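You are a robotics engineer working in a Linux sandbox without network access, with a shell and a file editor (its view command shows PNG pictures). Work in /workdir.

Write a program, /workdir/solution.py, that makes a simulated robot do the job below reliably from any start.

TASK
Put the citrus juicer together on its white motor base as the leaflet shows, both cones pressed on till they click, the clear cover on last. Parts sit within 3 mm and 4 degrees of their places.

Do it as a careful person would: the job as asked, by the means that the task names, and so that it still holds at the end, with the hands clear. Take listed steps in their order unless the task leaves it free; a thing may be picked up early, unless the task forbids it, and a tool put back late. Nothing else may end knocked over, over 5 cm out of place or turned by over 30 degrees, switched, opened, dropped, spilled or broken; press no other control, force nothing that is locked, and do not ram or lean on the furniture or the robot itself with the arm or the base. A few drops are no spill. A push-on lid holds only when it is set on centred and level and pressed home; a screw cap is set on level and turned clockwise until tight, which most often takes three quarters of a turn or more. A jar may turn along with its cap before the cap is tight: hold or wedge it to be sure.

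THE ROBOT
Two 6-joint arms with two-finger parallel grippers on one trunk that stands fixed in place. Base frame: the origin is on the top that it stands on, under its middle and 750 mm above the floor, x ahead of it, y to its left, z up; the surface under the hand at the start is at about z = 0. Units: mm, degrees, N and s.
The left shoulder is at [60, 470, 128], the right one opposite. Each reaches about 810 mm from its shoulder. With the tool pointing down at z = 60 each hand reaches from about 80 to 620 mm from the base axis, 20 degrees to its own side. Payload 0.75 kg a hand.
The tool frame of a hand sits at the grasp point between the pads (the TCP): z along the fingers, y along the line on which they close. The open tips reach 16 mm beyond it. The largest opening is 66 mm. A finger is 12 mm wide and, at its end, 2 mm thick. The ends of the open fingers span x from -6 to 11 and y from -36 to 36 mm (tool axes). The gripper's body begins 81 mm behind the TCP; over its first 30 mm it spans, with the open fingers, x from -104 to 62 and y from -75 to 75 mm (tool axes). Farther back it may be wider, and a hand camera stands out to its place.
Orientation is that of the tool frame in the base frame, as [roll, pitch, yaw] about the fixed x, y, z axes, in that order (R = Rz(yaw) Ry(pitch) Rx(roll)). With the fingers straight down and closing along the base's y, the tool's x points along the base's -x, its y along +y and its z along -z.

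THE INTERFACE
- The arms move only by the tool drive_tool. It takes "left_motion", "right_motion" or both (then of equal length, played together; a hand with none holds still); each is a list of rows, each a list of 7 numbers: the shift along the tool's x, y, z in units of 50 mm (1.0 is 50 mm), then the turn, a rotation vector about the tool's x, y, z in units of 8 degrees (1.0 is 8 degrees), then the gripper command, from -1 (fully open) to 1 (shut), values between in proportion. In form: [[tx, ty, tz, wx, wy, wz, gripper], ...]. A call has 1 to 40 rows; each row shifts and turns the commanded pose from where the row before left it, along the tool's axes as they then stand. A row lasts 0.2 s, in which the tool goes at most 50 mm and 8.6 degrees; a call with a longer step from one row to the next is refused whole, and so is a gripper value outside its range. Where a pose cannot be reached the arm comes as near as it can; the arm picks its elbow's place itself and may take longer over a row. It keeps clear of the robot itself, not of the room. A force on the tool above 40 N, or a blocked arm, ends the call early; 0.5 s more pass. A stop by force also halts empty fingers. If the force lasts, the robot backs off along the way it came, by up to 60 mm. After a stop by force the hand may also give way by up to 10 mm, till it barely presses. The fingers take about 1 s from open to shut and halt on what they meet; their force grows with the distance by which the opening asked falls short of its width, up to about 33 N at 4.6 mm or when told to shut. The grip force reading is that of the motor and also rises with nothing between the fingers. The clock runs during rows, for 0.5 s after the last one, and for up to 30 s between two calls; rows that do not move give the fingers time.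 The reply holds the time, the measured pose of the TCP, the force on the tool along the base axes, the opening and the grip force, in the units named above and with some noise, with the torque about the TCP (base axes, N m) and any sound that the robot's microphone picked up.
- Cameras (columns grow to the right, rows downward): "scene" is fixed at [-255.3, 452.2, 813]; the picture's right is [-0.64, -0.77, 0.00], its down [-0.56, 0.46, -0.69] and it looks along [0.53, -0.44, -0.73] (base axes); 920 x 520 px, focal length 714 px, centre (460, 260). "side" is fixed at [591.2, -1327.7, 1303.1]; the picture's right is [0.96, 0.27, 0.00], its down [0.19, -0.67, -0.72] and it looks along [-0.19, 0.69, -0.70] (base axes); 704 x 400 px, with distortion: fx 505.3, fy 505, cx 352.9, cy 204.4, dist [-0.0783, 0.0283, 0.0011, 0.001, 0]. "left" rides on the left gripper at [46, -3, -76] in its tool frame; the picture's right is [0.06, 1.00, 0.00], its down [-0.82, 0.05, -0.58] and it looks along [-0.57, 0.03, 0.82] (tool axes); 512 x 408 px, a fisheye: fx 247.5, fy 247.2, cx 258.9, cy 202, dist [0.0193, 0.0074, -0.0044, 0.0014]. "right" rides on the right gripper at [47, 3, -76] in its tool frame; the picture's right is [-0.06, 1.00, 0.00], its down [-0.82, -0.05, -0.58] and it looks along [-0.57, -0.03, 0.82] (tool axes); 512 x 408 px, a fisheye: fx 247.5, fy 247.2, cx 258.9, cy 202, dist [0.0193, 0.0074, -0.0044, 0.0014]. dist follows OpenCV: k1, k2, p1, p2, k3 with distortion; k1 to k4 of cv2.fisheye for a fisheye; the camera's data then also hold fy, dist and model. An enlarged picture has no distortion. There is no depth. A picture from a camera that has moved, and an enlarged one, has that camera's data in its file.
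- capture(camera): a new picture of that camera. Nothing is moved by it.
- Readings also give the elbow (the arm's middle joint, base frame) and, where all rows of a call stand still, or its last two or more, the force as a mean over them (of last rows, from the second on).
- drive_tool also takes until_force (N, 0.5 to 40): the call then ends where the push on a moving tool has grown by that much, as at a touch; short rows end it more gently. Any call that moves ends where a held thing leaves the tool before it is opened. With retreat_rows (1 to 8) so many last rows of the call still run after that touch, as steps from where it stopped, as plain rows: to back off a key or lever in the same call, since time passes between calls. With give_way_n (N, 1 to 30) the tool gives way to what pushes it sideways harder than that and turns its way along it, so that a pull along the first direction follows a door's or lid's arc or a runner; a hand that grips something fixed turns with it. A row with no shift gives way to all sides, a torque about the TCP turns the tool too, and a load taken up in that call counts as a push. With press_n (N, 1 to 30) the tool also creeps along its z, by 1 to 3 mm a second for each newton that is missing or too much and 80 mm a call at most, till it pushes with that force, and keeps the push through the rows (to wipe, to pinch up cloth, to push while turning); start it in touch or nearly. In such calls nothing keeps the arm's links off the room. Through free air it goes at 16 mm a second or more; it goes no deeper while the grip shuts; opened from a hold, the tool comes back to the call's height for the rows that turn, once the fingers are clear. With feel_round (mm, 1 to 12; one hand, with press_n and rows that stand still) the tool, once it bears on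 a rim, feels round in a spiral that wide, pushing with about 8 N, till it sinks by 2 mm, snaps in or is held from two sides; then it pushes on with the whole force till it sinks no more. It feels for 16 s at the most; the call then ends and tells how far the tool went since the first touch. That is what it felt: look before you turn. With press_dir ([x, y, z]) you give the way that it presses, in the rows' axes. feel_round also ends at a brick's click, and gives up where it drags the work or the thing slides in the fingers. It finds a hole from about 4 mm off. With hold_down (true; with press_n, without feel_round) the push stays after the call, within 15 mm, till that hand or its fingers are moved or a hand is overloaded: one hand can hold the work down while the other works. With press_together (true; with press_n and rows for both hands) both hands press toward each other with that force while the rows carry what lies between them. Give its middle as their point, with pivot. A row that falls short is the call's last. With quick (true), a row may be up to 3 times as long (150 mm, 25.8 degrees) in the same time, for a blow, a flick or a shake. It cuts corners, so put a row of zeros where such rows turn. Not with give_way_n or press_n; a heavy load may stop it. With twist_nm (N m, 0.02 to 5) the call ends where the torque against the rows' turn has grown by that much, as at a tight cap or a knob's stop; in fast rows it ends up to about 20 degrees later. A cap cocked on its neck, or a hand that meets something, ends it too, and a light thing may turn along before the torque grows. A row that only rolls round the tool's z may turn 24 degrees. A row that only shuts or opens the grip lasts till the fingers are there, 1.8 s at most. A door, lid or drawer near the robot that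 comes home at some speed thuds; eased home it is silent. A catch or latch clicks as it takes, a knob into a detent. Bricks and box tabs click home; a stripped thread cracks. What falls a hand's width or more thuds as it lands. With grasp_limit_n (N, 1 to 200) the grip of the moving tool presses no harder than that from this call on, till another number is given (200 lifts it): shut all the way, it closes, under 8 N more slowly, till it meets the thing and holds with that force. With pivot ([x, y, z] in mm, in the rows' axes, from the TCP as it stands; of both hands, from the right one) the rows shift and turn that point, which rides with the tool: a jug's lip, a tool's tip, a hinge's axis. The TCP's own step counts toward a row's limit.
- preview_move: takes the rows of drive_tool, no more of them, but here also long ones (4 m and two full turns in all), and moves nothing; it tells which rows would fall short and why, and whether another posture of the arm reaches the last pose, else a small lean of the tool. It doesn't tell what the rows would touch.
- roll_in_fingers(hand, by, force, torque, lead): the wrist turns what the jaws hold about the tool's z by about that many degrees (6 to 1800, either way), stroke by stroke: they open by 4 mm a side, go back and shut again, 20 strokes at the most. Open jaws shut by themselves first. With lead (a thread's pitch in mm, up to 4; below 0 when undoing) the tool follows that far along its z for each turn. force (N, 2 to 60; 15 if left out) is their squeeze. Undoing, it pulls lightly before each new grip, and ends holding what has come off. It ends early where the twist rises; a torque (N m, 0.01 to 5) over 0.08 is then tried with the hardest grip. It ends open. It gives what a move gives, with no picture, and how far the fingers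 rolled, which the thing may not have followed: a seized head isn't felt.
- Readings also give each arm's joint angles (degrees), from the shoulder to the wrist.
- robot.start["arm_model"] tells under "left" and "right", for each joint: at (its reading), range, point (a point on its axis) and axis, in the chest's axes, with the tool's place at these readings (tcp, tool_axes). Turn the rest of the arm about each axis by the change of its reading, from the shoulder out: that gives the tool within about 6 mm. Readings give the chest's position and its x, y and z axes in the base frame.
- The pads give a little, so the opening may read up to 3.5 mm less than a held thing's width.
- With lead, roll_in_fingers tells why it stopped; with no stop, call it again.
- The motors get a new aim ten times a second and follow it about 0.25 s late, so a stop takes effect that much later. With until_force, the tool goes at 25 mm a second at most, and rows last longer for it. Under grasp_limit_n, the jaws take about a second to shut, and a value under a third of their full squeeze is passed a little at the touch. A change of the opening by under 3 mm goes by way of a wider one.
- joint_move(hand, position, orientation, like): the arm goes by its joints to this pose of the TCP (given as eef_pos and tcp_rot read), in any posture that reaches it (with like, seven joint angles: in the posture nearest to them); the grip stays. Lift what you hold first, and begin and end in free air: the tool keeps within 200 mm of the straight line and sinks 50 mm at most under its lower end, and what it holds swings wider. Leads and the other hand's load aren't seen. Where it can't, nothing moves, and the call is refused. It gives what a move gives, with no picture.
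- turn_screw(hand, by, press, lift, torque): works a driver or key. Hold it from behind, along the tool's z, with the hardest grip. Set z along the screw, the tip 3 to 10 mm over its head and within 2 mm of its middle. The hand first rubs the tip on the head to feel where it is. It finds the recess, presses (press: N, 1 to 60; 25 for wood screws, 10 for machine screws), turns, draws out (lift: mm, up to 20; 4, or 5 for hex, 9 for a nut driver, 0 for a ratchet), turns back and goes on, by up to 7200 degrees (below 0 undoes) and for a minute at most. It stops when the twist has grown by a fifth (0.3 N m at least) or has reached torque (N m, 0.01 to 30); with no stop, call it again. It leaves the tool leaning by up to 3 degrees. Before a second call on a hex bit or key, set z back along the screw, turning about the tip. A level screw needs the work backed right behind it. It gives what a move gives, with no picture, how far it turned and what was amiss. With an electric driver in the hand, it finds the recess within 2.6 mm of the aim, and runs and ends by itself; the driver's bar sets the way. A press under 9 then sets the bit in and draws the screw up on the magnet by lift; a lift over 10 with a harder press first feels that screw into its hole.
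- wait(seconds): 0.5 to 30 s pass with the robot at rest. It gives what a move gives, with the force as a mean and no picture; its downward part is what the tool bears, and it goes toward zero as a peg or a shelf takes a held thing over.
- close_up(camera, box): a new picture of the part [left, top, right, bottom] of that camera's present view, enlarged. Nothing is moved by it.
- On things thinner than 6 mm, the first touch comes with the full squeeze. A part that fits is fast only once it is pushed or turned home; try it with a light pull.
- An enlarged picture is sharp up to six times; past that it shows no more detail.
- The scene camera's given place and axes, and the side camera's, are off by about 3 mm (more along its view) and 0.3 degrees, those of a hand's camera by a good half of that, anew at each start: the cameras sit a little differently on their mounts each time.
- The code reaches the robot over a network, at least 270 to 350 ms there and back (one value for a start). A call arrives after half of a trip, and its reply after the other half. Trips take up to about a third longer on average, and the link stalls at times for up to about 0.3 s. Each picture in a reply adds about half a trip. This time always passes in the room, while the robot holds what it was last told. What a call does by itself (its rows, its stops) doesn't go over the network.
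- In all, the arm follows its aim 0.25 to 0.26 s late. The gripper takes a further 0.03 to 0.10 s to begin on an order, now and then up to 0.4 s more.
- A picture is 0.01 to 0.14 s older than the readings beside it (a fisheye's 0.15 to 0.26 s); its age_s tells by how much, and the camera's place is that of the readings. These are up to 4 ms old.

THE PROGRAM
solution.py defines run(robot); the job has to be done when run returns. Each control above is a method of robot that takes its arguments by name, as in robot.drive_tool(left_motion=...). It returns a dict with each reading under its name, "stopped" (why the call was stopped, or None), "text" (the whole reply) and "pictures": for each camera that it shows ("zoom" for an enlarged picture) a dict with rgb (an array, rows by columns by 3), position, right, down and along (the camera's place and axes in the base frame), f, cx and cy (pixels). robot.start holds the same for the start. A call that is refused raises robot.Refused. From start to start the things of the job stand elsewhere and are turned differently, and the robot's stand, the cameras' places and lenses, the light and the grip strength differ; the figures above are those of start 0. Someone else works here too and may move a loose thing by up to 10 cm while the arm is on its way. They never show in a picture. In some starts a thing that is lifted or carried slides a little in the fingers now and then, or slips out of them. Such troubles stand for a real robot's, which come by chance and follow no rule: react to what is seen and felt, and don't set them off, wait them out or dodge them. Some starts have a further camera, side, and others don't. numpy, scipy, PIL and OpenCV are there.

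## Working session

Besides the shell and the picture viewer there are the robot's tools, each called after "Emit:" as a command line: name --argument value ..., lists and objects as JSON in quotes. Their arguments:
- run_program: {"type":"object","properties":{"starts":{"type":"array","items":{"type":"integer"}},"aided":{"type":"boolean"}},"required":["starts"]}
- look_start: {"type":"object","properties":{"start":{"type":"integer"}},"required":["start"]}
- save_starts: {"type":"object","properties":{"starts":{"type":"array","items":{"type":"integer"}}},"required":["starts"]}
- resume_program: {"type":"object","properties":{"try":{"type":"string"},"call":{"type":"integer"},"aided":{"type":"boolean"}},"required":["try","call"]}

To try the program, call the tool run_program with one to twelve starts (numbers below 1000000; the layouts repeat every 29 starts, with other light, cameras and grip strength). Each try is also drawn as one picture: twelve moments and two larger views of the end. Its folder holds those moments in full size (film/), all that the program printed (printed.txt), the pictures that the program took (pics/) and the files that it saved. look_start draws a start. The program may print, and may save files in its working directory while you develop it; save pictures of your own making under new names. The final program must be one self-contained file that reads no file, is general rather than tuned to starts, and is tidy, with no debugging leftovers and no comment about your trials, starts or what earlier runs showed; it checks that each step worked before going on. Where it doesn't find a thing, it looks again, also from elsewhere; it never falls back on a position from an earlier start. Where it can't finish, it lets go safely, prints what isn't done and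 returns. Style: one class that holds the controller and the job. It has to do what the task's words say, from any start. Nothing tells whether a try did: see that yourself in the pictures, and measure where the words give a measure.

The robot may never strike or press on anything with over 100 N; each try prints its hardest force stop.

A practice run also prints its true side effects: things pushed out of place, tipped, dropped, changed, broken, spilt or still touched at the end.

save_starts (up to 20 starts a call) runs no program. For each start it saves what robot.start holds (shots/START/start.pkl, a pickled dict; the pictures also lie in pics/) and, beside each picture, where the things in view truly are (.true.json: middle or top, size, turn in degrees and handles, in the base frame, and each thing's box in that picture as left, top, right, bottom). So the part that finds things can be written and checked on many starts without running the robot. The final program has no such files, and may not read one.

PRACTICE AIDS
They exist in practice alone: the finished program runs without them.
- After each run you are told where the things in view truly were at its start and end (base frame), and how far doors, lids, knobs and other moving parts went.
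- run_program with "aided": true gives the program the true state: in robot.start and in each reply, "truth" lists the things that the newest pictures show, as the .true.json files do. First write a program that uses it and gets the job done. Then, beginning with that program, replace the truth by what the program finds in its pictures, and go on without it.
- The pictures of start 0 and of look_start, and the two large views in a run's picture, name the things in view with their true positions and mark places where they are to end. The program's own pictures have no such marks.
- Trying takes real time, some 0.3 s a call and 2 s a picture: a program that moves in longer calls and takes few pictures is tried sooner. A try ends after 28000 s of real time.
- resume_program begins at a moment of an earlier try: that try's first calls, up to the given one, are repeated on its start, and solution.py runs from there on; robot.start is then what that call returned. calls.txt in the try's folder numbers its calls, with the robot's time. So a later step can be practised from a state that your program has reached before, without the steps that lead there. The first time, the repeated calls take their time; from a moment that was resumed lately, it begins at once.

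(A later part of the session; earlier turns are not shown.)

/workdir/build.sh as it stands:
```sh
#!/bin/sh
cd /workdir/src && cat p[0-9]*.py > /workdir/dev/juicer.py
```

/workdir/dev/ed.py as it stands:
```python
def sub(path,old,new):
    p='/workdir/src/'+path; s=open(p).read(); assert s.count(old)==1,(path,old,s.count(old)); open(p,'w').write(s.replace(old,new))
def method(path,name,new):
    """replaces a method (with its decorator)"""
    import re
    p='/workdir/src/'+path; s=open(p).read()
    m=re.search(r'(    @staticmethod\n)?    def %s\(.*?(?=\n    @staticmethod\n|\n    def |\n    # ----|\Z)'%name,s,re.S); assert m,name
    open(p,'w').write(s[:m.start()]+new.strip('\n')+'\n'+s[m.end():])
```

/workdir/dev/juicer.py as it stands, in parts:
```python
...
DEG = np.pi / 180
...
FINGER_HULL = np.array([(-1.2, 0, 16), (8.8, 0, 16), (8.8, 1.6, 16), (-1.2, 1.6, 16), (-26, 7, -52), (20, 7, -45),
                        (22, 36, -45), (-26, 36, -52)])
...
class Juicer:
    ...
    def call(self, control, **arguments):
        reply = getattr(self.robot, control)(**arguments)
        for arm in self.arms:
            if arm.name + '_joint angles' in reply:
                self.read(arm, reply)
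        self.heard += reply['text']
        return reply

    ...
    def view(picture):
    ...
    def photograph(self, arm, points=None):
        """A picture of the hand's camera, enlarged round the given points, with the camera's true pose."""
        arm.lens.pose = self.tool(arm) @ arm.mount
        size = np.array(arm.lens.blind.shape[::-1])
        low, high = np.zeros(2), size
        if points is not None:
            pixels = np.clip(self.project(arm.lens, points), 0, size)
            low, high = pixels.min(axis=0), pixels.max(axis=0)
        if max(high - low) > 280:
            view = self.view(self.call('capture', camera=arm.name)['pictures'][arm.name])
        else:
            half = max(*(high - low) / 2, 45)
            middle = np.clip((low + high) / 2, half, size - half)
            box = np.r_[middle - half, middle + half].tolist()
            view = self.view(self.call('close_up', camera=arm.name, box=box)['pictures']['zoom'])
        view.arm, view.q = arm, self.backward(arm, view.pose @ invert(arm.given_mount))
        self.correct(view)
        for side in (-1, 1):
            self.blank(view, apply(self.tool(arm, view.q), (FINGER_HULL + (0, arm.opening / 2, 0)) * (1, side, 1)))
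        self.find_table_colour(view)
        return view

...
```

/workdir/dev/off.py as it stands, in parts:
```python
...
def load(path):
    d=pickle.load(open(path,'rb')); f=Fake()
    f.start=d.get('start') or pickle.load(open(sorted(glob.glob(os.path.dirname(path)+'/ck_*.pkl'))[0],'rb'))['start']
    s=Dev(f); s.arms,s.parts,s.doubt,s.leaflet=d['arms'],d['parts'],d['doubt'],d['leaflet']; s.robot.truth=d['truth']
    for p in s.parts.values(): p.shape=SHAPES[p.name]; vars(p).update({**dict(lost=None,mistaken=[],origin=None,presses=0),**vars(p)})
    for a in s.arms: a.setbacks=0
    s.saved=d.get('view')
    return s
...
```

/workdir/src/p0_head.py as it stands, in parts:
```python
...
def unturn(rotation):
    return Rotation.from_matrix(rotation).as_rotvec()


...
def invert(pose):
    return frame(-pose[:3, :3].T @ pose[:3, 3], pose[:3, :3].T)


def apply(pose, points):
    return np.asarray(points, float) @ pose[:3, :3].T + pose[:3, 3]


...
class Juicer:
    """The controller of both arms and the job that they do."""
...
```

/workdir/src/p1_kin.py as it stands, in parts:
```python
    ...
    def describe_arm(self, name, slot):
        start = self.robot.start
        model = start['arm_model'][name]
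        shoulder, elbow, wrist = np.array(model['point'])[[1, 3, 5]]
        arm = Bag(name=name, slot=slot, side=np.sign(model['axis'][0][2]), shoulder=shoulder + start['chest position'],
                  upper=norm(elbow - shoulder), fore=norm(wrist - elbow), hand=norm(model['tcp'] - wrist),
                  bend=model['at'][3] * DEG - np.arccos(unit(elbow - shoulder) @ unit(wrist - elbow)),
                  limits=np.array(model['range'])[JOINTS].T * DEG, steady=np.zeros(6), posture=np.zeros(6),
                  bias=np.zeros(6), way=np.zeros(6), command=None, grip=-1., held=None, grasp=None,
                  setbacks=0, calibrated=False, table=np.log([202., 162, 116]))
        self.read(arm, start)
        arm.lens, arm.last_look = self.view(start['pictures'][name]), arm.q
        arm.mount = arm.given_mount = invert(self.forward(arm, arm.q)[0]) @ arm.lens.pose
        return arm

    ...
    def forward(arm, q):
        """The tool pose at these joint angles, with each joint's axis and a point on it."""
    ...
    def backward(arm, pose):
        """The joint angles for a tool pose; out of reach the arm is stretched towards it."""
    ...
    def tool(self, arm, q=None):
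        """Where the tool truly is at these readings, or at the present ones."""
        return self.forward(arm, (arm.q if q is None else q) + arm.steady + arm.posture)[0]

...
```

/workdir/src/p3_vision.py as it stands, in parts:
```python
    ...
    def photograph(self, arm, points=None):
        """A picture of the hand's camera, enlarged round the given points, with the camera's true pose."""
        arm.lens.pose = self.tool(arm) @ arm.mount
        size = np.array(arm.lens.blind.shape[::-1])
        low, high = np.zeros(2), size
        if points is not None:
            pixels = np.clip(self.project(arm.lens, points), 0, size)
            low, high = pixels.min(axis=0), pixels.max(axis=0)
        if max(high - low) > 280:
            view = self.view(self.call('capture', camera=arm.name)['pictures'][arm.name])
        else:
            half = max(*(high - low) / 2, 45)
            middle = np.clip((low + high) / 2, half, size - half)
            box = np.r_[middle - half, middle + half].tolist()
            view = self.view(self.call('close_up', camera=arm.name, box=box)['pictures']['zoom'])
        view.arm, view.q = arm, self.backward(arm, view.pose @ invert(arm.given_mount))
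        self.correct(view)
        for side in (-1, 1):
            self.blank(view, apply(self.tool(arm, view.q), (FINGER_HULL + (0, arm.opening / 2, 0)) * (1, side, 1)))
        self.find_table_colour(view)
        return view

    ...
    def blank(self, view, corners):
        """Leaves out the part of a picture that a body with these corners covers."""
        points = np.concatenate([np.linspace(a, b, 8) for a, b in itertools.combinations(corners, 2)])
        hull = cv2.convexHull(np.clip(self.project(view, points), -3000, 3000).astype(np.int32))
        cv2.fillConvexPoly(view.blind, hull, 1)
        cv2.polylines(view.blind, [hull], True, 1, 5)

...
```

```bash
cd /workdir/dev; cat > t_q.py <<'E'
from off import *
np.set_printoptions(precision=2,suppress=True,linewidth=200)
for d in ('031_start62','031_start58'):
    d='/workdir/runs/'+d
    for f in sorted(glob.glob(d+'/v*.pkl'))[::4]:
        S=pickle.load(open(f,'rb')); v=S['view']; arm=S['arms'][v.arm=='right']
        A=Juicer.forward(arm,arm.q)[0]; B=Juicer.forward(arm,v.q)[0]
        D=invert(A)@B
        print(f[-8:],v.arm[0],'fish' if v.fisheye is not None else 'zoom','q',arm.q/DEG,'dq',(v.q-arm.q)/DEG,'tool',D[:3,3],unturn(D[:3,:3])/DEG)
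E
python3 t_q.py; cat /workdir/runs/031_start62/pics/$(ls /workdir/runs/031_start62/pics | grep json | sed -n 12p); ls /workdir/runs/031_start62/pics | head -30
```

```text
v006.pkl l zoom q [ 51.68  -8.22  84.11   9.96 111.72  54.61] dq [-0.03  0.08 -0.09  0.06  0.02  0.04] tool [-0.18 -0.31 -0.12] [ 0.03  0.05 -0.04]
v014.pkl r zoom q [ 51.61  -8.19  83.87  10.11 111.81  54.91] dq [0.04 0.   0.01 0.   0.01 0.02] tool [0.17 0.07 0.1 ] [ 0.03  0.02 -0.02]
v022.pkl r fish q [63.7  32.18 46.89 -1.7  92.9   2.83] dq [ 0.11 -0.38  0.68  0.01 -0.28  0.14] tool [ 1.31  0.97 -0.01] [-0.02  0.02  0.02]
v038.pkl r zoom q [77.36 23.05 73.31 -1.72 74.67  0.21] dq [ 0.11 -0.2   0.26  0.02 -0.07  0.09] tool [ 0.82  1.05 -0.42] [-0.04 -0.01 -0.02]
v062.pkl r zoom q [77.4  23.8  76.51 -2.4  70.3   0.01] dq [ 0.11 -0.13  0.22 -0.02 -0.04  0.15] tool [ 0.83  0.93 -0.07] [0.   0.05 0.03]
v092.pkl r zoom q [77.64 20.8  74.82 -1.88 73.    0.24] dq [ 0.12 -0.22  0.31 -0.07 -0.14  0.12] tool [ 0.77  0.78 -0.43] [ 0.05 -0.06 -0.01]
v107.pkl l fish q [ 68.11  -7.02 128.91  -2.48  59.08  -4.9 ] dq [ 0.14  0.03 -0.1  -0.03  0.04  0.14] tool [-0.5  -0.54 -0.31] [-0.03 -0.03  0.02]
v141.pkl l fish q [76.43 22.79 69.39 -2.52 89.19  0.92] dq [ 0.08  0.07 -0.12 -0.03  0.06  0.14] tool [-0.28 -0.55 -0.14] [-0.04  0.   -0.06]
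v152.pkl r fish q [ 51.93   4.59 127.79  -2.11  38.76  -0.5 ] dq [ 0.12 -0.12  0.23 -0.04 -0.11  0.15] tool [1.02 0.65 0.1 ] [0. 0. 0.]
v181.pkl r fish q [69.12 20.42 82.91  1.39 67.29  5.9 ] dq [ 0.11 -0.14  0.2   0.01 -0.02  0.1 ] tool [ 0.94  0.86 -0.16] [-0.02  0.05 -0.  ]
v191.pkl l zoom q [ 36.68   5.78 117.53  -2.87  57.72 -34.26] dq [ 0.17  0.02  0.05 -0.02 -0.01  0.2 ] tool [-0.35 -0.9   0.27] [ 0.01  0.05 -0.02]
v202.pkl l fish q [ 77.3   36.97  45.1   -1.32  98.63 106.84] dq [-0.02 -0.07  0.11  0.05 -0.06  0.  ] tool [-0.07  0.14 -0.09] [ 0.01  0.05 -0.02]
v212.pkl l fish q [76.95 23.61 67.89 -2.89 90.69  1.84] dq [ 0.07  0.09 -0.13 -0.01  0.07  0.12] tool [-0.31 -0.52  0.03] [-0.01  0.03 -0.06]
v238.pkl l zoom q [76.68 24.18 67.28 -3.01 90.99  4.41] dq [ 0.09  0.08 -0.27 -0.04  0.15  0.1 ] tool [-0.45 -0.57 -0.81] [-0.04 -0.05 -0.03]
v254.pkl r zoom q [49.02 24.33 91.59 -2.31 65.37 -0.31] dq [ 0.07 -0.23  0.25 -0.01 -0.06  0.09] tool [ 0.93  0.48 -0.63] [ 0.01 -0.04  0.02]
v280.pkl r zoom q [49.73 30.84 80.99 -3.49 79.47 -9.81] dq [ 0.08 -0.19  0.27  0.01 -0.09  0.11] tool [ 0.77  0.84 -0.13] [ 0.   -0.01  0.03]
v288.pkl l fish q [ 48.38  -9.32  83.18  -8.89 101.38  46.52] dq [-0.04 -0.01 -0.02  0.    0.01 -0.03] tool [-0.13  0.17 -0.1 ] [ 0.01 -0.   -0.01]
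v312.pkl r zoom q [71.12 32.83 58.76 11.39 92.34 74.41] dq [ 0.   -0.01  0.01  0.04 -0.    0.07] tool [ 0.16 -0.   -0.01] [-0.01  0.04  0.06]
v322.pkl l zoom q [57.05 25.22 81.66 -2.63 74.16 41.61] dq [-0.01  0.09 -0.09 -0.04  0.03  0.06] tool [-0.35 -0.01  0.3 ] [-0.05 -0.   -0.06]
v338.pkl l fish q [76.18 23.13 63.7  -1.8  94.48  0.51] dq [ 0.09  0.1  -0.06 -0.04  0.05  0.14] tool [-0.15 -0.62  0.5 ] [-0.05  0.09 -0.05]
v363.pkl r fish q [  19.17  -22.67  115.26   10.7    99.28 -131.38] dq [-0.31 -0.2   0.18 -0.12  0.06 -0.26] tool [0.45 1.7  0.08] [-0.02  0.05  0.05]
v375.pkl r fish q [78.1  22.11 52.37 -2.7  93.53  3.02] dq [ 0.11 -0.27  0.39  0.06 -0.14  0.11] tool [ 0.94  1.08 -0.41] [-0.08 -0.02 -0.01]
v390.pkl r fish q [77.61 19.39 63.98 -2.27 83.67  2.9 ] dq [ 0.08 -0.2   0.33  0.02 -0.15  0.11] tool [ 0.81  0.68 -0.07] [-0.03 -0.02  0.04]
v403.pkl l fish q [76.96 14.78 76.4  -3.09 79.89  2.53] dq [ 0.08  0.08 -0.11 -0.02  0.06  0.07] tool [-0.29 -0.54  0.01] [-0.01  0.02  0.  ]
v415.pkl l fish q [77.02 13.82 77.67 -3.78 79.17  3.1 ] dq [ 0.06  0.07 -0.09 -0.01  0.04  0.13] tool [-0.22 -0.49  0.07] [-0.    0.02 -0.07]
v424.pkl l fish q [ 76.84  23.26  35.77  -3.19 112.21   0.44] dq [ 0.09  0.12 -0.23 -0.08  0.13  0.1 ] tool [-0.16 -0.47 -0.12] [-0.06  0.02 -0.05]
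v438.pkl l fish q [76.66 14.58 76.47 -3.2  80.18  0.7 ] dq [ 0.04  0.04 -0.03 -0.02  0.01  0.09] tool [-0.1  -0.27  0.18] [-0.01  0.02 -0.05]
v447.pkl l fish q [76.62 15.29 69.58 -3.17 86.98  0.53] dq [ 0.08  0.09 -0.17 -0.05  0.07  0.08] tool [-0.49 -0.45 -0.18] [-0.04 -0.02 -0.  ]
v006.pkl l zoom q [ 51.66  -7.81  83.64  10.18 112.1   54.73] dq [-0.05  0.08 -0.1   0.02  0.07 -0.05] tool [-0.31 -0.07 -0.17] [-0.02  0.04  0.01]
v014.pkl r zoom q [ 51.92  -7.74  83.37  10.31 112.32  55.21] dq [ 0.03  0.03  0.03 -0.04 -0.12  0.05] tool [-0.29  0.35  0.29] [-0.02 -0.06  0.05]
v022.pkl r fish q [52.43 27.93 53.55 -0.41 98.23 -1.27] dq [ 0.12  0.13 -0.25  0.03  0.11  0.17] tool [-0.5   1.1  -0.19] [-0.03 -0.01  0.05]
v037.pkl r zoom q [70.7  18.33 79.43 -0.17 80.71 -5.99] dq [ 0.14  0.19 -0.25  0.1   0.19  0.16] tool [-0.65  1.4   0.18] [-0.11  0.11  0.04]
v064.pkl r zoom q [70.7  18.6  76.47  0.14 84.27 -6.37] dq [ 0.16  0.09 -0.29  0.1   0.11  0.18] tool [-1.    1.51 -0.77] [-0.09 -0.1   0.03]
v079.pkl l fish q [ 74.44  -1.66 124.37  -0.05  46.69  -4.78] dq [ 0.12 -0.15  0.12 -0.11 -0.06  0.19] tool [ 0.3  -0.48 -0.4 ] [-0.06 -0.09  0.  ]
v120.pkl l fish q [74.55 32.98 54.59 -0.53 82.28 -0.19] dq [ 0.07 -0.24  0.33 -0.1  -0.19  0.1 ] tool [ 0.44 -0.38 -0.61] [-0.08 -0.11 -0.02]
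v131.pkl r fish q [ 55.06  -3.12 136.89  -1.    45.2  -35.48] dq [ 0.29  0.07 -0.04  0.1   0.09  0.24] tool [-0.83  1.35  0.12] [-0.12  0.05  0.02]
v163.pkl r fish q [61.03 18.41 85.29  3.33 75.31 -1.17] dq [ 0.08  0.15 -0.21  0.1   0.11  0.15] tool [-0.58  0.99  0.11] [-0.1   0.05  0.09]
v173.pkl l zoom q [ 26.28  14.23 107.71  13.7   44.4  -47.38] dq [-0.05 -0.19  0.23  0.1  -0.09 -0.1 ] tool [ 0.62 -0.37 -0.55] [-0.01 -0.08 -0.02]
v185.pkl l fish q [71.77 21.71 72.23 -0.69 70.75 -3.39] dq [ 0.12 -0.16  0.13 -0.06 -0.14  0.14] tool [-0.16 -0.85 -0.8 ] [-0.03 -0.17 -0.01]
v195.pkl l fish q [74.81 29.4  60.56 -0.98 74.76 -0.8 ] dq [ 0.05 -0.21  0.33 -0.05 -0.19  0.11] tool [ 0.53 -0.27 -0.33] [-0.04 -0.07 -0.05]
v220.pkl l zoom q [75.12 27.43 64.63 -1.4  71.11 -0.4 ] dq [ 0.09 -0.24  0.18 -0.12 -0.19  0.11] tool [-0.27 -0.41 -1.35] [-0.09 -0.25  0.01]
v234.pkl r zoom q [ 48.37  14.78 106.91   9.49  61.82  61.32] dq [ 0.02 -0.07  0.05 -0.08 -0.1   0.1 ] tool [-0.1   0.03 -0.2 ] [-0.07 -0.11  0.04]
v243.pkl l fish q [47.83 -9.39 83.58 -7.19 98.17 46.32] dq [ 0.03 -0.04 -0.01  0.02  0.06  0.06] tool [ 0.35  0.05 -0.3 ] [ 0.01  0.03 -0.03]
v261.pkl r zoom q [71.19 30.58 63.36 -1.17 98.79 -6.47] dq [ 0.09  0.26 -0.34  0.13  0.14  0.13] tool [-1.07  1.09  0.27] [-0.12  0.05  0.02]
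v271.pkl l zoom q [ 54.11  27.67  79.18  11.83  59.91 -48.19] dq [ 0.05 -0.24  0.38 -0.02 -0.23  0.01] tool [ 0.46 -0.86 -0.26] [-0.07 -0.03  0.01]
v287.pkl l fish q [74.86 25.76 61.97 -1.47 73.98 -0.36] dq [ 0.09 -0.2   0.32 -0.07 -0.23  0.12] tool [ 0.36 -0.57 -0.3 ] [-0.04 -0.12 -0.02]
v308.pkl r fish q [ 8.56 -6.82 99.15  0.5  76.6  -7.77] dq [ 0.09 -0.05  0.03 -0.02  0.04  0.1 ] tool [ 0.23  0.52 -0.18] [-0.    0.02  0.01]
v322.pkl r fish q [70.76 12.58 66.08  0.1  90.8  -6.57] dq [ 0.17  0.14 -0.19  0.04  0.14  0.2 ] tool [-0.48  1.4   0.12] [-0.08  0.07  0.04]
v341.pkl r fish q [70.77 10.06 77.56 -0.11 81.08 -6.99] dq [ 0.13  0.12 -0.2   0.13  0.12  0.16] tool [-0.65  1.38 -0.1 ] [-0.16  0.02  0.05]
v354.pkl r fish q [71.07 10.6  82.71 -0.38 75.6  -6.27] dq [ 0.15  0.12 -0.22  0.09  0.17  0.18] tool [-0.57  1.41 -0.11] [-0.12  0.07  0.06]
v367.pkl r fish q [70.98 11.16 81.98 -0.69 76.38 -5.98] dq [ 0.13  0.14 -0.19  0.07  0.11  0.16] tool [-0.61  1.2   0.11] [-0.09  0.05  0.05]
{"position": [251.7, -218.6, 357.3], "right": [0.0526, 0.9982, 0.0293], "down": [0.4259, -0.049, 0.9034], "along": [0.9032, -0.0351, -0.4278], "f": 247.5, "cx": 258.9, "cy": 202.0, "fy": 247.2, "dist": [0.0193, 0.0074, -0.0044, 0.0014], "model": "fisheye", "age_s": 0.24}000_left.json
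000_left.png
000_right.json
000_right.png
000_scene.json
000_scene.png
000_side.json
000_side.png
008_zoom.json
008_zoom.png
009_left.json
009_left.png
011_left.json
011_left.png
014_left.json
014_left.png
018_zoom.json
018_zoom.png
019_right.json
019_right.png
021_right.json
021_right.png
024_right.json
024_right.png
028_right.json
028_right.png
030_zoom.json
030_zoom.png
041_right.json
041_right.png
```

```bash
cd /workdir; cp -r src bak/src_ctx7a; python3 - <<'E'
import sys; sys.path.insert(0,'dev')
from ed import *
sub('p3_vision.py',"view.arm, view.q = arm, self.backward(arm, view.pose @ invert(arm.given_mount))","view.arm, view.q = arm, arm.q")
sub('p1_kin.py',"arm.mount = arm.given_mount = invert","arm.mount = invert")
E
grep -n given_mount -r src dev/*.py | grep -v juicer.py; ./build.sh; cat dev/sol_dev.py; cp dev/sol_dev.py solution.py; grep -n "capture\|close_up" runs/031_start62/calls.txt | head -5; python3 - <<'E'
import pickle,glob,sys
sys.path.insert(0,'/workdir/dev')
from off import *
prev=None
for f in sorted(glob.glob('/workdir/runs/031_start62/v*.pkl'))[:40]:
    S=pickle.load(open(f,'rb'))
    if prev is not None and S['n']==prev['n']+1:
        a=S['view'].arm=='right'
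        print(f[-8:],(S['arms'][a].q-prev['arms'][a].q)/DEG*100)
    prev=S
E
```

```text
import sys; sys.path.insert(0,'/workdir/dev')
from harness import *
def run(robot):
    s=Dev(robot); s.verbose=2; s.run()
6:6 13.7 s close_up
7:7 14.4 s capture
9:9 17.4 s capture
11:11 20.3 s capture
14:14 28.7 s close_up
v007.pkl [0. 0. 0. 0. 0. 0.]
v015.pkl [0. 0. 0. 0. 0. 0.]
v039.pkl [0. 0. 0. 0. 0. 0.]
v049.pkl [0. 0. 0. 0. 0. 0.]
v063.pkl [0. 0. 0. 0. 0. 0.]
v092.pkl [0. 0. 0. 0. 0. 0.]
v110.pkl [0. 0. 0. 0. 0. 0.]
v142.pkl [0. 0. 0. 0. 0. 0.]
v159.pkl [0. 0. 0. 0. 0. 0.]
v186.pkl [0. 0. 0. 0. 0. 0.]
```

```bash
cd /workdir; cat > solution.py <<'E'
import numpy as np
def run(robot):
    r=robot.drive_tool(left_motion=[[0.3,0,0.3,0,0,1,-1]]*4)
    print(r['text'])
    for k in range(2):
        r=robot.capture(camera='left'); print({k:v for k,v in r.items() if k not in('pictures','text')}); print(r['text']); print({k:v for k,v in r['pictures']['left'].items() if k!='rgb'})
    r=robot.close_up(camera='left',box=[100,100,300,300]); print({k:v for k,v in r.items() if k not in('pictures','text')}); print(r['text']); print({k:v for k,v in r['pictures']['zoom'].items() if k!='rgb'})
    print(robot.wait(seconds=0.5)['text'])
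E
```

```text
(no output)
```

Emit:
run_program --starts '[62]' --aided true

```text
start 62: the program ran to its end; ended at 5 s after 5 calls; force stops 0; side effects: none; picture: runs/032_start62/film.png
truly, at the start (base frame, mm): juicer motor base middle [173.0, 20.0, 29.0], turned 16.0 degrees; drive spindle middle [296.0, 6.0, 48.0], turned 106.0 degrees; juicer jug middle [146.0, 225.0, 30.0], turned -12.0 degrees; pulp strainer middle [219.0, -167.0, 11.0], turned 89.0 degrees; pulp sweep middle [338.0, 289.0, 8.0], turned 50.0 degrees; juicer cover middle [232.0, -363.0, 40.0], turned -133.0 degrees; small juicing cone middle [352.0, -140.0, 17.0], turned -10.0 degrees; large juicing cone middle [316.0, 84.0, 24.0], turned 38.0 degrees; leaflet middle [541.0, -20.0, 133.0], turned -95.0 degrees; pepper mill knob middle [298.0, 440.0, 9.0], turned 90.0 degrees; mill spring middle [218.0, 420.0, 8.0], turned 90.0 degrees; pepper grinder ring middle [313.0, 515.0, 7.0], turned 90.0 degrees; pepper mill foot middle [213.0, 493.0, 10.0], turned 90.0 degrees; pepper mill body middle [233.0, 580.0, 44.0], turned 90.0 degrees; pepper mill head middle [333.0, 603.0, 17.0], turned -90.0 degrees; pepper grinder shaft middle [348.0, 695.0, 69.0], turned -90.0 degrees
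truly, at the end (base frame, mm): juicer motor base middle [173.0, 20.0, 29.0], turned 16.0 degrees; drive spindle middle [296.0, 6.0, 48.0], turned 106.0 degrees; juicer jug middle [146.0, 225.0, 30.0], turned -12.0 degrees; pulp strainer middle [219.0, -167.0, 11.0], turned 89.0 degrees; pulp sweep middle [338.0, 289.0, 8.0], turned 50.0 degrees; juicer cover middle [232.0, -363.0, 40.0], turned -133.0 degrees; small juicing cone middle [352.0, -140.0, 17.0], turned -10.0 degrees; large juicing cone middle [316.0, 84.0, 24.0], turned 38.0 degrees; pepper mill knob middle [298.0, 440.0, 9.0], turned 90.0 degrees; mill spring middle [218.0, 420.0, 8.0], turned 90.0 degrees; leaflet middle [541.0, -20.0, 133.0], turned -95.0 degrees; pepper grinder ring middle [313.0, 515.0, 7.0], turned 90.0 degrees; pepper mill foot middle [213.0, 493.0, 10.0], turned 90.0 degrees; pepper mill body middle [233.0, 580.0, 44.0], turned 90.0 degrees; pepper mill head middle [333.0, 603.0, 17.0], turned -90.0 degrees; pepper grinder shaft middle [348.0, 695.0, 69.0], turned -90.0 degrees
3.0, 'tilt': 0, 'foot_top_z': [0.0, 80.0]}, {'name': 'small juicing cone', 'centre': [352.0, -140.0, 17.0], 'size': [46.0, 44.0, 34.0], 'yaw': -10.0, 'tilt': 0, 'foot_top_z': [0.0, 34.0]}, {'name': 'large juicing cone', 'centre': [316.0, 84.0, 24.0], 'size': [58.0, 58.0, 48.0], 'yaw': 38.0, 'tilt': 0, 'foot_top_z': [0.0, 48.0]}, {'name': 'pepper mill knob', 'centre': [298.0, 440.0, 9.0], 'size': [20.0, 20.0, 17.0], 'yaw': 90.0, 'tilt': 0, 'foot_top_z': [0.0, 17.0]}, {'name': 'mill spring', 'centre': [218.0, 420.0, 8.0], 'size': [13.0, 13.0, 16.0], 'yaw': 90.0, 'tilt': 0, 'foot_top_z': [0.0, 16.0]}, {'name': 'leaflet', 'centre': [541.0, -20.0, 133.0], 'size': [420.0, 193.0, 265.0], 'yaw': -95.0, 'tilt': 0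, 'foot_top_z': [0.0, 265.0]}, {'name': 'pepper grinder ring', 'centre': [313.0, 515.0, 7.0], 'size': [37.0, 37.0, 14.0], 'yaw': 90.0, 'tilt': 0, 'foot_top_z': [0.0, 14.0]}, {'name': 'pepper mill foot', 'centre': [213.0, 493.0, 10.0], 'size': [52.0, 52.0, 19.0], 'yaw': 90.0, 'tilt': 0, 'foot_top_z': [0.0, 19.0]}, {'name': 'pepper mill body', 'centre': [233.0, 580.0, 44.0], 'size': [52.0, 52.0, 88.0], 'yaw': 90.0, 'tilt': 0, 'foot_top_z': [0.0, 88.0]}, {'name': 'pepper mill head', 'centre': [333.0, 603.0, 17.0], 'size': [48.0, 48.0, 34.0], 'yaw': -90.0, 'tilt': 0, 'foot_top_z': [0.0, 34.0]}, {'name': 'pepper grinder shaft', 'centre': [348.0, 695.0, 69.0], 'size': [22.0, 22.0, 134.0], 'yaw': -90.0, 'tilt': 0, 'foot_top_z': [2.0, 136.0]}]}
2.09 times; it has an f, cx and cy of its own
{'position': array([307.3, 352.1, 247.6]), 'right': array([ 0.475 ,  0.88  , -0.0029]), 'down': array([ 0.7344, -0.3946,  0.5522]), 'along': array([ 0.4848, -0.2644, -0.8337]), 'f': 516.3, 'cx': 413.9, 'cy': 261.6, 'age_s': 0.186}
clock: 4.6
left_eef_pos: [346.8, 330.5, 170.7]
left_tcp_rot: [-179.7, -1.6, 148.1]
left_contact_force: [2.1, -1.6, 0.4]
left_mean force: [3.57, -1.37, 0.7]
left_wrist_torque: [0.06, 0.11, 0.02]
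left_opening: 66.2
left_gripper_force: 0.1
left_joint angles: [25.9, -5.4, 0.0, 107.4, 0.1, 79.7, -6.0]
left_elbow: [87.9, 456.8, 430.5]
right_eef_pos: [353.7, -35.2, 220.5]
right_tcp_rot: [-178.7, -0.8, -180.0]
right_contact_force: [1.0, 0.8, -0.7]
right_mean force: [0.99, 1.54, -0.92]
right_wrist_torque: [-0.06, 0.03, 0.04]
right_opening: 66.0
right_gripper_force: 0.1
right_joint angles: [56.0, 47.8, 0.0, 15.5, 0.0, 118.3, 55.9]
right_elbow: [205.9, -254.8, 285.1]
chest position: [0.0, 0.0, 128.0]
chest axes: [[1.0, 0.0, 0.0], [0.0, 1.0, 0.0], [0.0, 0.0, 1.0]]
```

```bash
cd /workdir; cut -c1-420 runs/032_start62/printed.txt | sed -n 1,45p
```

```text
clock: 1.6
left_eef_pos: [347.6, 330.3, 171.1]
left_tcp_rot: [-179.8, -1.6, 148.3]
left_contact_force: [3.4, -2.3, 1.9]
left_wrist_torque: [0.06, 0.12, 0.01]
left_opening: 66.2
left_gripper_force: 0.1
left_joint angles: [25.9, -5.3, 0.0, 107.1, 0.1, 79.8, -5.9]
left_elbow: [88.8, 456.8, 433.5]
right_eef_pos: [353.7, -35.0, 219.6]
right_tcp_rot: [-178.6, -0.9, -179.9]
right_contact_force: [1.0, 1.2, -1.3]
right_wrist_torque: [-0.05, -0.01, 0.02]
right_opening: 66.0
right_gripper_force: 0.0
right_joint angles: [56.0, 47.9, 0.0, 15.5, 0.0, 118.3, 55.9]
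right_elbow: [208.2, -252.8, 283.6]
left joints allow a turn about the tool's z of: [160.0, -180.0]
chest position: [0.0, 0.0, 128.0]
chest axes: [[1.0, 0.0, 0.0], [0.0, 1.0, 0.0], [0.0, 0.0, 1.0]]
{'stopped': None, 'taken': '', 'truth': [{'name': 'juicer motor base', 'centre': [173.0, 20.0, 29.0], 'size': [136.0, 136.0, 58.0], 'yaw': 16.0, 'tilt': 0, 'foot_top_z': [0.0, 58.0]}, {'name': 'drive spindle', 'centre': [296.0, 6.0, 48.0], 'size': [23.0, 23.0, 97.0], 'yaw': 106.0, 'tilt': 0, 'foot_top_z': [0.0, 97.0]}, {'name': 'juicer jug', 'centre': [146.0, 225.0, 30.0], 'size': [161.0, 129.0, 60.0], 'yaw': -12.0, 
taken
{'position': array([307.5, 352. , 247.7]), 'right': array([ 0.4749,  0.8801, -0.0029]), 'down': array([ 0.7345, -0.3946,  0.5521]), 'along': array([ 0.4848, -0.2643, -0.8338]), 'f': 247.5, 'cx': 258.9, 'cy': 202.0, 'fy': 247.2, 'dist': array([ 0.0193,  0.0074, -0.0044,  0.0014]), 'model': 'fisheye', 'age_s': 0.181}
{'stopped': None, 'taken': '', 'truth': [{'name': 'juicer motor base', 'centre': [173.0, 20.0, 29.0], 'size': [136.0, 136.0, 58.0], 'yaw': 16.0, 'tilt': 0, 'foot_top_z': [0.0, 58.0]}, {'name': 'drive spindle', 'centre': [296.0, 6.0, 48.0], 'size': [23.0, 23.0, 97.0], 'yaw': 106.0, 'tilt': 0, 'foot_top_z': [0.0, 97.0]}, {'name': 'juicer jug', 'centre': [146.0, 225.0, 30.0], 'size': [161.0, 129.0, 60.0], 'yaw': -12.0, 
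taken
{'position': array([307.4, 352.1, 247.7]), 'right': array([ 0.4749,  0.88  , -0.0029]), 'down': array([ 0.7344, -0.3946,  0.5522]), 'along': array([ 0.4848, -0.2644, -0.8338]), 'f': 247.5, 'cx': 258.9, 'cy': 202.0, 'fy': 247.2, 'dist': array([ 0.0193,  0.0074, -0.0044,  0.0014]), 'model': 'fisheye', 'age_s': 0.161}
{'stopped': None, '2.09 times; it has an f, cx and cy of its own': '', 'truth': [{'name': 'juicer motor base', 'centre': [173.0, 20.0, 29.0], 'size': [136.0, 136.0, 58.0], 'yaw': 16.0, 'tilt': 0, 'foot_top_z': [0.0, 58.0]}, {'name': 'drive spindle', 'centre': [296.0, 6.0, 48.0], 'size': [23.0, 23.0, 97.0], 'yaw': 106.0, 'tilt': 0, 'foot_top_z': [0.0, 97.0]}, {'name': 'juicer jug', 'centre': [146.0, 225.0, 30.0], 'siz
2.09 times; it has an f, cx and cy of its own
{'position': array([307.3, 352.1, 247.6]), 'right': array([ 0.475 ,  0.88  , -0.0029]), 'down': array([ 0.7344, -0.3946,  0.5522]), 'along': array([ 0.4848, -0.2644, -0.8337]), 'f': 516.3, 'cx': 413.9, 'cy': 261.6, 'age_s': 0.186}
clock: 4.6
left_eef_pos: [346.8, 330.5, 170.7]
left_tcp_rot: [-179.7, -1.6, 148.1]
left_contact_force: [2.1, -1.6, 0.4]
left_mean force: [3.57, -1.37, 0.7]
left_wrist_torque: [0.06, 0.11, 0.02]
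left_opening: 66.2
left_gripper_force: 0.1
left_joint angles: [25.9, -5.4, 0.0, 107.4, 0.1, 79.7, -6.0]
left_elbow: [87.9, 456.8, 430.5]
right_eef_pos: [353.7, -35.2, 220.5]
right_tcp_rot: [-178.7, -0.8, -180.0]
right_contact_force: [1.0, 0.8, -0.7]
right_mean force: [0.99, 1.54, -0.92]
right_wrist_torque: [-0.06, 0.03, 0.04]
right_opening: 66.0
```

```bash
cd /workdir; python3 - <<'E'
import sys; sys.path.insert(0,'dev')
from ed import *
sub('p3_vision.py',"""        arm.lens.pose = self.tool(arm) @ arm.mount
        size""","""        self.call('wait', seconds=.5)
        arm.lens.pose = self.tool(arm) @ arm.mount
        size""")
sub('p3_vision.py',"self.blank(view, apply(self.tool(arm, view.q), (FINGER_HULL","self.blank(view, apply(self.tool(arm), (FINGER_HULL")
E
./build.sh; cp dev/sol_dev.py solution.py
```

```text
(no output)
```

Emit:
run_program --starts '[58,62,64,68,69,70]' --aided true

```text
start 58: the program ran to its end; ended at 737 s after 405 calls; force stops 0; side effects: none; picture: runs/033_start58/film.png
truly, at the start (base frame, mm): juicer motor base middle [212.0, -51.0, 29.0], turned -91.0 degrees; drive spindle middle [356.0, -89.0, 48.0], turned 125.0 degrees; juicer jug middle [172.0, 145.0, 30.0], turned 172.0 degrees; pulp strainer middle [152.0, -261.0, 11.0], turned 89.0 degrees; pulp sweep middle [441.0, 241.0, 8.0], turned -65.0 degrees; juicer cover middle [413.0, -415.0, 40.0], turned 104.0 degrees; small juicing cone middle [285.0, -167.0, 17.0], turned -94.0 degrees; large juicing cone middle [342.0, 26.0, 24.0], turned 93.0 degrees; leaflet middle [512.0, -50.0, 133.0], turned -92.0 degrees; pepper mill knob middle [298.0, 390.0, 9.0], turned 90.0 degrees; mill spring middle [218.0, 370.0, 8.0], turned 90.0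 degrees; pepper mill foot middle [213.0, 443.0, 10.0], turned 90.0 degrees; pepper grinder ring middle [313.0, 465.0, 7.0], turned 90.0 degrees; pepper mill body middle [233.0, 530.0, 44.0], turned 90.0 degrees; pepper mill head middle [333.0, 553.0, 17.0], turned -90.0 degrees
truly, at the end (base frame, mm): juicer motor base middle [212.0, -51.0, 29.0], turned -91.0 degrees; drive spindle middle [212.0, -51.0, 86.0], turned 150.0 degrees; juicer jug middle [228.0, -53.0, 82.0], turned 174.0 degrees; pulp strainer middle [213.0, -51.0, 111.0], turned 61.0 degrees; pulp sweep middle [215.0, -63.0, 112.0], turned -75.0 degrees; juicer cover middle [213.0, -52.0, 156.0], turned 165.0 degrees; small juicing cone middle [212.0, -51.0, 139.0], turned 1.0 degrees; large juicing cone middle [212.0, -51.0, 149.0], turned 98.0 degrees; pepper mill body middle [233.0, 530.0, 44.0], turned 90.0 degrees; pepper grinder ring middle [313.0, 465.0, 7.0], turned 90.0 degrees; pepper mill knob middle [298.0, 390.0, 9.0], turned 90.0 degrees; pepper mill head middle [333.0, 553.0, 17.0], turned -90.0 degrees; pepper mill foot middle [213.0, 443.0, 10.0], turned 90.0 degrees; mill spring middle [218.0, 370.0, 8.0], turned 90.0 degrees; pepper grinder shaft middle [348.0, 645.0, 69.0], turned -90.0 degrees; salt grinder shaft middle [348.0, 705.0, 69.0], turned -90.0 degrees
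[306 555s] !! drive_tool None ['heard: snap']
[356 643s] !! drive_tool None ['heard: snap']

start 62: the program ran to its end; ended at 865 s after 447 calls; force stops 0; side effects: none; picture: runs/033_start62/film.png
truly, at the start (base frame, mm): juicer motor base middle [173.0, 20.0, 29.0], turned 16.0 degrees; drive spindle middle [296.0, 6.0, 48.0], turned 106.0 degrees; juicer jug middle [146.0, 225.0, 30.0], turned -12.0 degrees; pulp strainer middle [219.0, -167.0, 11.0], turned 89.0 degrees; pulp sweep middle [338.0, 289.0, 8.0], turned 50.0 degrees; juicer cover middle [232.0, -363.0, 40.0], turned -133.0 degrees; small juicing cone middle [352.0, -140.0, 17.0], turned -10.0 degrees; large juicing cone middle [316.0, 84.0, 24.0], turned 38.0 degrees; leaflet middle [541.0, -20.0, 133.0], turned -95.0 degrees; pepper mill knob middle [298.0, 440.0, 9.0], turned 90.0 degrees; mill spring middle [218.0, 420.0, 8.0], turned 90.0 degrees; pepper grinder ring middle [313.0, 515.0, 7.0], turned 90.0 degrees; pepper mill foot middle [213.0, 493.0, 10.0], turned 90.0 degrees; pepper mill body middle [233.0, 580.0, 44.0], turned 90.0 degrees; pepper mill head middle [333.0, 603.0, 17.0], turned -90.0 degrees; pepper grinder shaft middle [348.0, 695.0, 69.0], turned -90.0 degrees
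truly, at the end (base frame, mm): juicer motor base middle [173.0, 20.0, 29.0], turned 16.0 degrees; drive spindle middle [173.0, 21.0, 86.0], turned 126.0 degrees; juicer jug middle [159.0, 28.0, 82.0], turned -31.0 degrees; pulp strainer middle [172.0, 21.0, 111.0], turned 97.0 degrees; pulp sweep middle [181.0, 30.0, 112.0], turned 45.0 degrees; juicer cover middle [171.0, 22.0, 156.0], turned 154.0 degrees; small juicing cone middle [173.0, 21.0, 139.0], turned 15.0 degrees; large juicing cone middle [173.0, 21.0, 149.0], turned -26.0 degrees; pepper mill knob middle [298.0, 440.0, 9.0], turned 90.0 degrees; pepper grinder ring middle [313.0, 515.0, 7.0], turned 90.0 degrees; pepper mill body middle [233.0, 580.0, 44.0], turned 90.0 degrees; pepper mill foot middle [213.0, 493.0, 10.0], turned 90.0 degrees; pepper mill head middle [333.0, 603.0, 17.0], turned -90.0 degrees; pepper grinder shaft middle [348.0, 695.0, 69.0], turned -90.0 degrees; spinach cannelloni middle [162.0, -672.0, 22.0], turned -91.0 degrees; shaft holder middle [348.0, 725.0, 6.0], turned -90.0 degrees
[87 188s] TROUBLE the jug is no longer where it stood
[305 592s] !! drive_tool None ['heard: snap']
[352 682s] !! drive_tool None ['heard: snap']
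[405 786s] TROUBLE the cover sits off centre

start 64: the program ran to its end; ended at 886 s after 476 calls; force stops 0; side effects: none; picture: runs/033_start64/film.png
truly, at the start (base frame, mm): juicer motor base middle [238.0, -56.0, 29.0], turned -90.0 degrees; drive spindle middle [384.0, 10.0, 48.0], turned 115.0 degrees; juicer jug middle [178.0, 142.0, 30.0], turned -67.0 degrees; pulp strainer middle [173.0, -237.0, 11.0], turned 114.0 degrees; pulp sweep middle [331.0, 269.0, 8.0], turned -173.0 degrees; juicer cover middle [309.0, -437.0, 40.0], turned 19.0 degrees; small juicing cone middle [366.0, -180.0, 17.0], turned 8.0 degrees; large juicing cone middle [333.0, 136.0, 24.0], turned 103.0 degrees; mill spring middle [218.0, 370.0, 8.0], turned 90.0 degrees; pepper mill knob middle [298.0, 390.0, 9.0], turned 90.0 degrees; leaflet middle [563.0, -32.0, 133.0], turned -100.0 degrees; pepper mill foot middle [213.0, 443.0, 10.0], turned 90.0 degrees; pepper grinder ring middle [313.0, 465.0, 7.0], turned 90.0 degrees; pepper mill body middle [233.0, 530.0, 44.0], turned 90.0 degrees; pepper mill head middle [333.0, 553.0, 17.0], turned -90.0 degrees
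truly, at the end (base frame, mm): juicer motor base middle [238.0, -56.0, 29.0], turned -90.0 degrees; drive spindle middle [238.0, -55.0, 86.0], turned 87.0 degrees; juicer jug middle [233.0, -42.0, 82.0], turned -70.0 degrees; pulp strainer middle [238.0, -56.0, 111.0], turned 120.0 degrees; pulp sweep middle [226.0, -56.0, 112.0], turned 180.0 degrees; juicer cover middle [238.0, -57.0, 156.0], turned 74.0 degrees; small juicing cone middle [238.0, -55.0, 139.0], turned -10.0 degrees; large juicing cone middle [238.0, -55.0, 149.0], turned 73.0 degrees; pepper mill body middle [233.0, 530.0, 44.0], turned 90.0 degrees; pepper grinder ring middle [313.0, 465.0, 7.0], turned 90.0 degrees; pepper mill knob middle [298.0, 390.0, 9.0], turned 90.0 degrees; pepper mill foot middle [213.0, 443.0, 10.0], turned 90.0 degrees; pepper mill head middle [333.0, 553.0, 17.0], turned -90.0 degrees; mill spring middle [218.0, 370.0, 8.0], turned 90.0 degrees; pepper grinder shaft middle [348.0, 645.0, 69.0], turned -90.0 degrees; salt grinder shaft middle [348.0, 705.0, 69.0], turned -90.0 degrees
[279 528s] !! drive_tool None ['heard: snap']
[328 619s] !! drive_tool None ['heard: snap']
[386 720s] TROUBLE the cover sits off centre
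[427 795s] TROUBLE the cover sits off centre

start 68: the program ran to its end; ended at 834 s after 439 calls; force stops 0; side effects: none; picture: runs/033_start68/film.png
truly, at the start (base frame, mm): juicer motor base middle [280.0, 4.0, 29.0], turned -86.0 degrees; drive spindle middle [382.0, -52.0, 48.0], turned 82.0 degrees; juicer jug middle [274.0, 175.0, 30.0], turned 178.0 degrees; pulp strainer middle [284.0, -194.0, 11.0], turned 2.0 degrees; pulp sweep middle [209.0, 345.0, 8.0], turned -180.0 degrees; juicer cover middle [523.0, -282.0, 40.0], turned -52.0 degrees; small juicing cone middle [399.0, -129.0, 17.0], turned -88.0 degrees; large juicing cone middle [416.0, 81.0, 24.0], turned 76.0 degrees; leaflet middle [594.0, 60.0, 133.0], turned -98.0 degrees; mill spring middle [268.0, 420.0, 8.0], turned 90.0 degrees; pepper mill knob middle [348.0, 440.0, 9.0], turned 90.0 degrees; pepper mill foot middle [263.0, 493.0, 10.0], turned 90.0 degrees; pepper grinder ring middle [363.0, 515.0, 7.0], turned 90.0 degrees; pepper mill body middle [283.0, 580.0, 44.0], turned 90.0 degrees
truly, at the end (base frame, mm): juicer motor base middle [280.0, 4.0, 29.0], turned -86.0 degrees; drive spindle middle [280.0, 5.0, 86.0], turned 90.0 degrees; juicer jug middle [295.0, 5.0, 82.0], turned -179.0 degrees; pulp strainer middle [280.0, 4.0, 111.0], turned -3.0 degrees; pulp sweep middle [280.0, 16.0, 112.0], turned 91.0 degrees; juicer cover middle [280.0, 4.0, 156.0], turned -14.0 degrees; small juicing cone middle [280.0, 5.0, 139.0], turned -65.0 degrees; large juicing cone middle [280.0, 5.0, 149.0], turned 103.0 degrees; mill spring middle [268.0, 420.0, 8.0], turned 90.0 degrees; pepper mill knob middle [348.0, 440.0, 9.0], turned 90.0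 degrees; pepper mill body middle [283.0, 580.0, 44.0], turned 90.0 degrees; pepper mill foot middle [263.0, 493.0, 10.0], turned 90.0 degrees; pepper grinder ring middle [363.0, 515.0, 7.0], turned 90.0 degrees; pepper mill head middle [383.0, 603.0, 17.0], turned -90.0 degrees; spinach cannelloni middle [212.0, -672.0, 22.0], turned -91.0 degrees; pepper grinder shaft middle [398.0, 695.0, 69.0], turned -90.0 degrees
[145 291s] TROUBLE the strainer is no longer where it stood
[315 609s] !! drive_tool None ['heard: snap']
[375 717s] !! drive_tool None ['heard: snap']

start 69: the program ran to its end; ended at 762 s after 423 calls; force stops 0; side effects: none; picture: runs/033_start69/film.png
truly, at the start (base frame, mm): juicer motor base middle [260.0, 5.0, 29.0], turned -92.0 degrees; drive spindle middle [432.0, 41.0, 48.0], turned 108.0 degrees; juicer jug middle [133.0, 202.0, 30.0], turned -86.0 degrees; pulp strainer middle [222.0, -218.0, 11.0], turned 44.0 degrees; pulp sweep middle [524.0, 349.0, 8.0], turned 108.0 degrees; juicer cover middle [464.0, -405.0, 40.0], turned 118.0 degrees; small juicing cone middle [393.0, -149.0, 17.0], turned -151.0 degrees; large juicing cone middle [333.0, 185.0, 24.0], turned 84.0 degrees; leaflet middle [583.0, -65.0, 133.0], turned -89.0 degrees; mill spring middle [268.0, 420.0, 8.0], turned 90.0 degrees; pepper mill knob middle [348.0, 440.0, 9.0], turned 90.0 degrees; pepper mill foot middle [263.0, 493.0, 10.0], turned 90.0 degrees; pepper grinder ring middle [363.0, 515.0, 7.0], turned 90.0 degrees; pepper mill body middle [283.0, 580.0, 44.0], turned 90.0 degrees
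truly, at the end (base frame, mm): juicer motor base middle [260.0, 5.0, 29.0], turned -92.0 degrees; drive spindle middle [260.0, 5.0, 86.0], turned 101.0 degrees; juicer jug middle [256.0, 20.0, 82.0], turned -74.0 degrees; pulp strainer middle [260.0, 5.0, 111.0], turned 71.0 degrees; pulp sweep middle [266.0, 15.0, 112.0], turned 59.0 degrees; juicer cover middle [260.0, 3.0, 156.0], turned -173.0 degrees; large juicing cone middle [260.0, 5.0, 149.0], turned 66.0 degrees; pepper mill knob middle [348.0, 440.0, 9.0], turned 90.0 degrees; mill spring middle [268.0, 420.0, 8.0], turned 90.0 degrees; pepper mill body middle [283.0, 580.0, 44.0], turned 90.0 degrees; pepper mill foot middle [263.0, 493.0, 10.0], turned 90.0 degrees; pepper grinder ring middle [363.0, 515.0, 7.0], turned 90.0 degrees; pepper mill head middle [383.0, 603.0, 17.0], turned -90.0 degrees; pepper grinder shaft middle [398.0, 695.0, 69.0], turned -90.0 degrees; spinach cannelloni middle [212.0, -672.0, 22.0], turned -91.0 degrees; mill caddy middle [289.0, 725.0, 9.0], turned -90.0 degrees
[315 563s] !! drive_tool None ['heard: snap']
[369 659s] !! drive_tool None ['heard: snap']

start 70: the program ran to its end; ended at 770 s after 412 calls; force stops 0; side effects: none; picture: runs/033_start70/film.png
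truly, at the start (base frame, mm): juicer motor base middle [204.0, -60.0, 29.0], turned -175.0 degrees; drive spindle middle [326.0, -53.0, 48.0], turned 105.0 degrees; juicer jug middle [304.0, 139.0, 30.0], turned -172.0 degrees; pulp strainer middle [183.0, -222.0, 11.0], turned 95.0 degrees; pulp sweep middle [295.0, 286.0, 8.0], turned 174.0 degrees; juicer cover middle [295.0, -456.0, 40.0], turned 128.0 degrees; small juicing cone middle [364.0, -168.0, 17.0], turned 5.0 degrees; large juicing cone middle [365.0, 16.0, 24.0], turned 103.0 degrees; leaflet middle [528.0, -158.0, 133.0], turned -91.0 degrees; pepper mill knob middle [298.0, 390.0, 9.0], turned 90.0 degrees; mill spring middle [218.0, 370.0, 8.0], turned 90.0 degrees; pepper grinder ring middle [313.0, 465.0, 7.0], turned 90.0 degrees; pepper mill foot middle [213.0, 443.0, 10.0], turned 90.0 degrees; pepper mill body middle [233.0, 530.0, 44.0], turned 90.0 degrees; pepper mill head middle [333.0, 553.0, 17.0], turned -90.0 degrees
truly, at the end (base frame, mm): juicer motor base middle [204.0, -60.0, 29.0], turned -175.0 degrees; drive spindle middle [204.0, -59.0, 86.0], turned 132.0 degrees; juicer jug middle [220.0, -61.0, 82.0], turned 175.0 degrees; pulp strainer middle [204.0, -59.0, 111.0], turned 95.0 degrees; pulp sweep middle [192.0, -57.0, 112.0], turned 166.0 degrees; juicer cover middle [204.0, -61.0, 156.0], turned -176.0 degrees; small juicing cone middle [204.0, -59.0, 139.0], turned 41.0 degrees; large juicing cone middle [204.0, -59.0, 149.0], turned 163.0 degrees; pepper mill body middle [233.0, 530.0, 44.0], turned 90.0 degrees; pepper grinder ring middle [313.0, 465.0, 7.0], turned 90.0 degrees; pepper mill knob middle [298.0, 390.0, 9.0], turned 90.0 degrees; pepper mill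 head middle [333.0, 553.0, 17.0], turned -90.0 degrees; pepper mill foot middle [213.0, 443.0, 10.0], turned 90.0 degrees; mill spring middle [218.0, 370.0, 8.0], turned 90.0 degrees; pepper grinder shaft middle [348.0, 645.0, 69.0], turned -90.0 degrees; salt grinder shaft middle [348.0, 705.0, 69.0], turned -90.0 degrees
[275 527s] !! drive_tool None ['heard: snap']
[330 617s] !! drive_tool None ['heard: snap']
[344 642s] TROUBLE the cover is no longer where it stood
```

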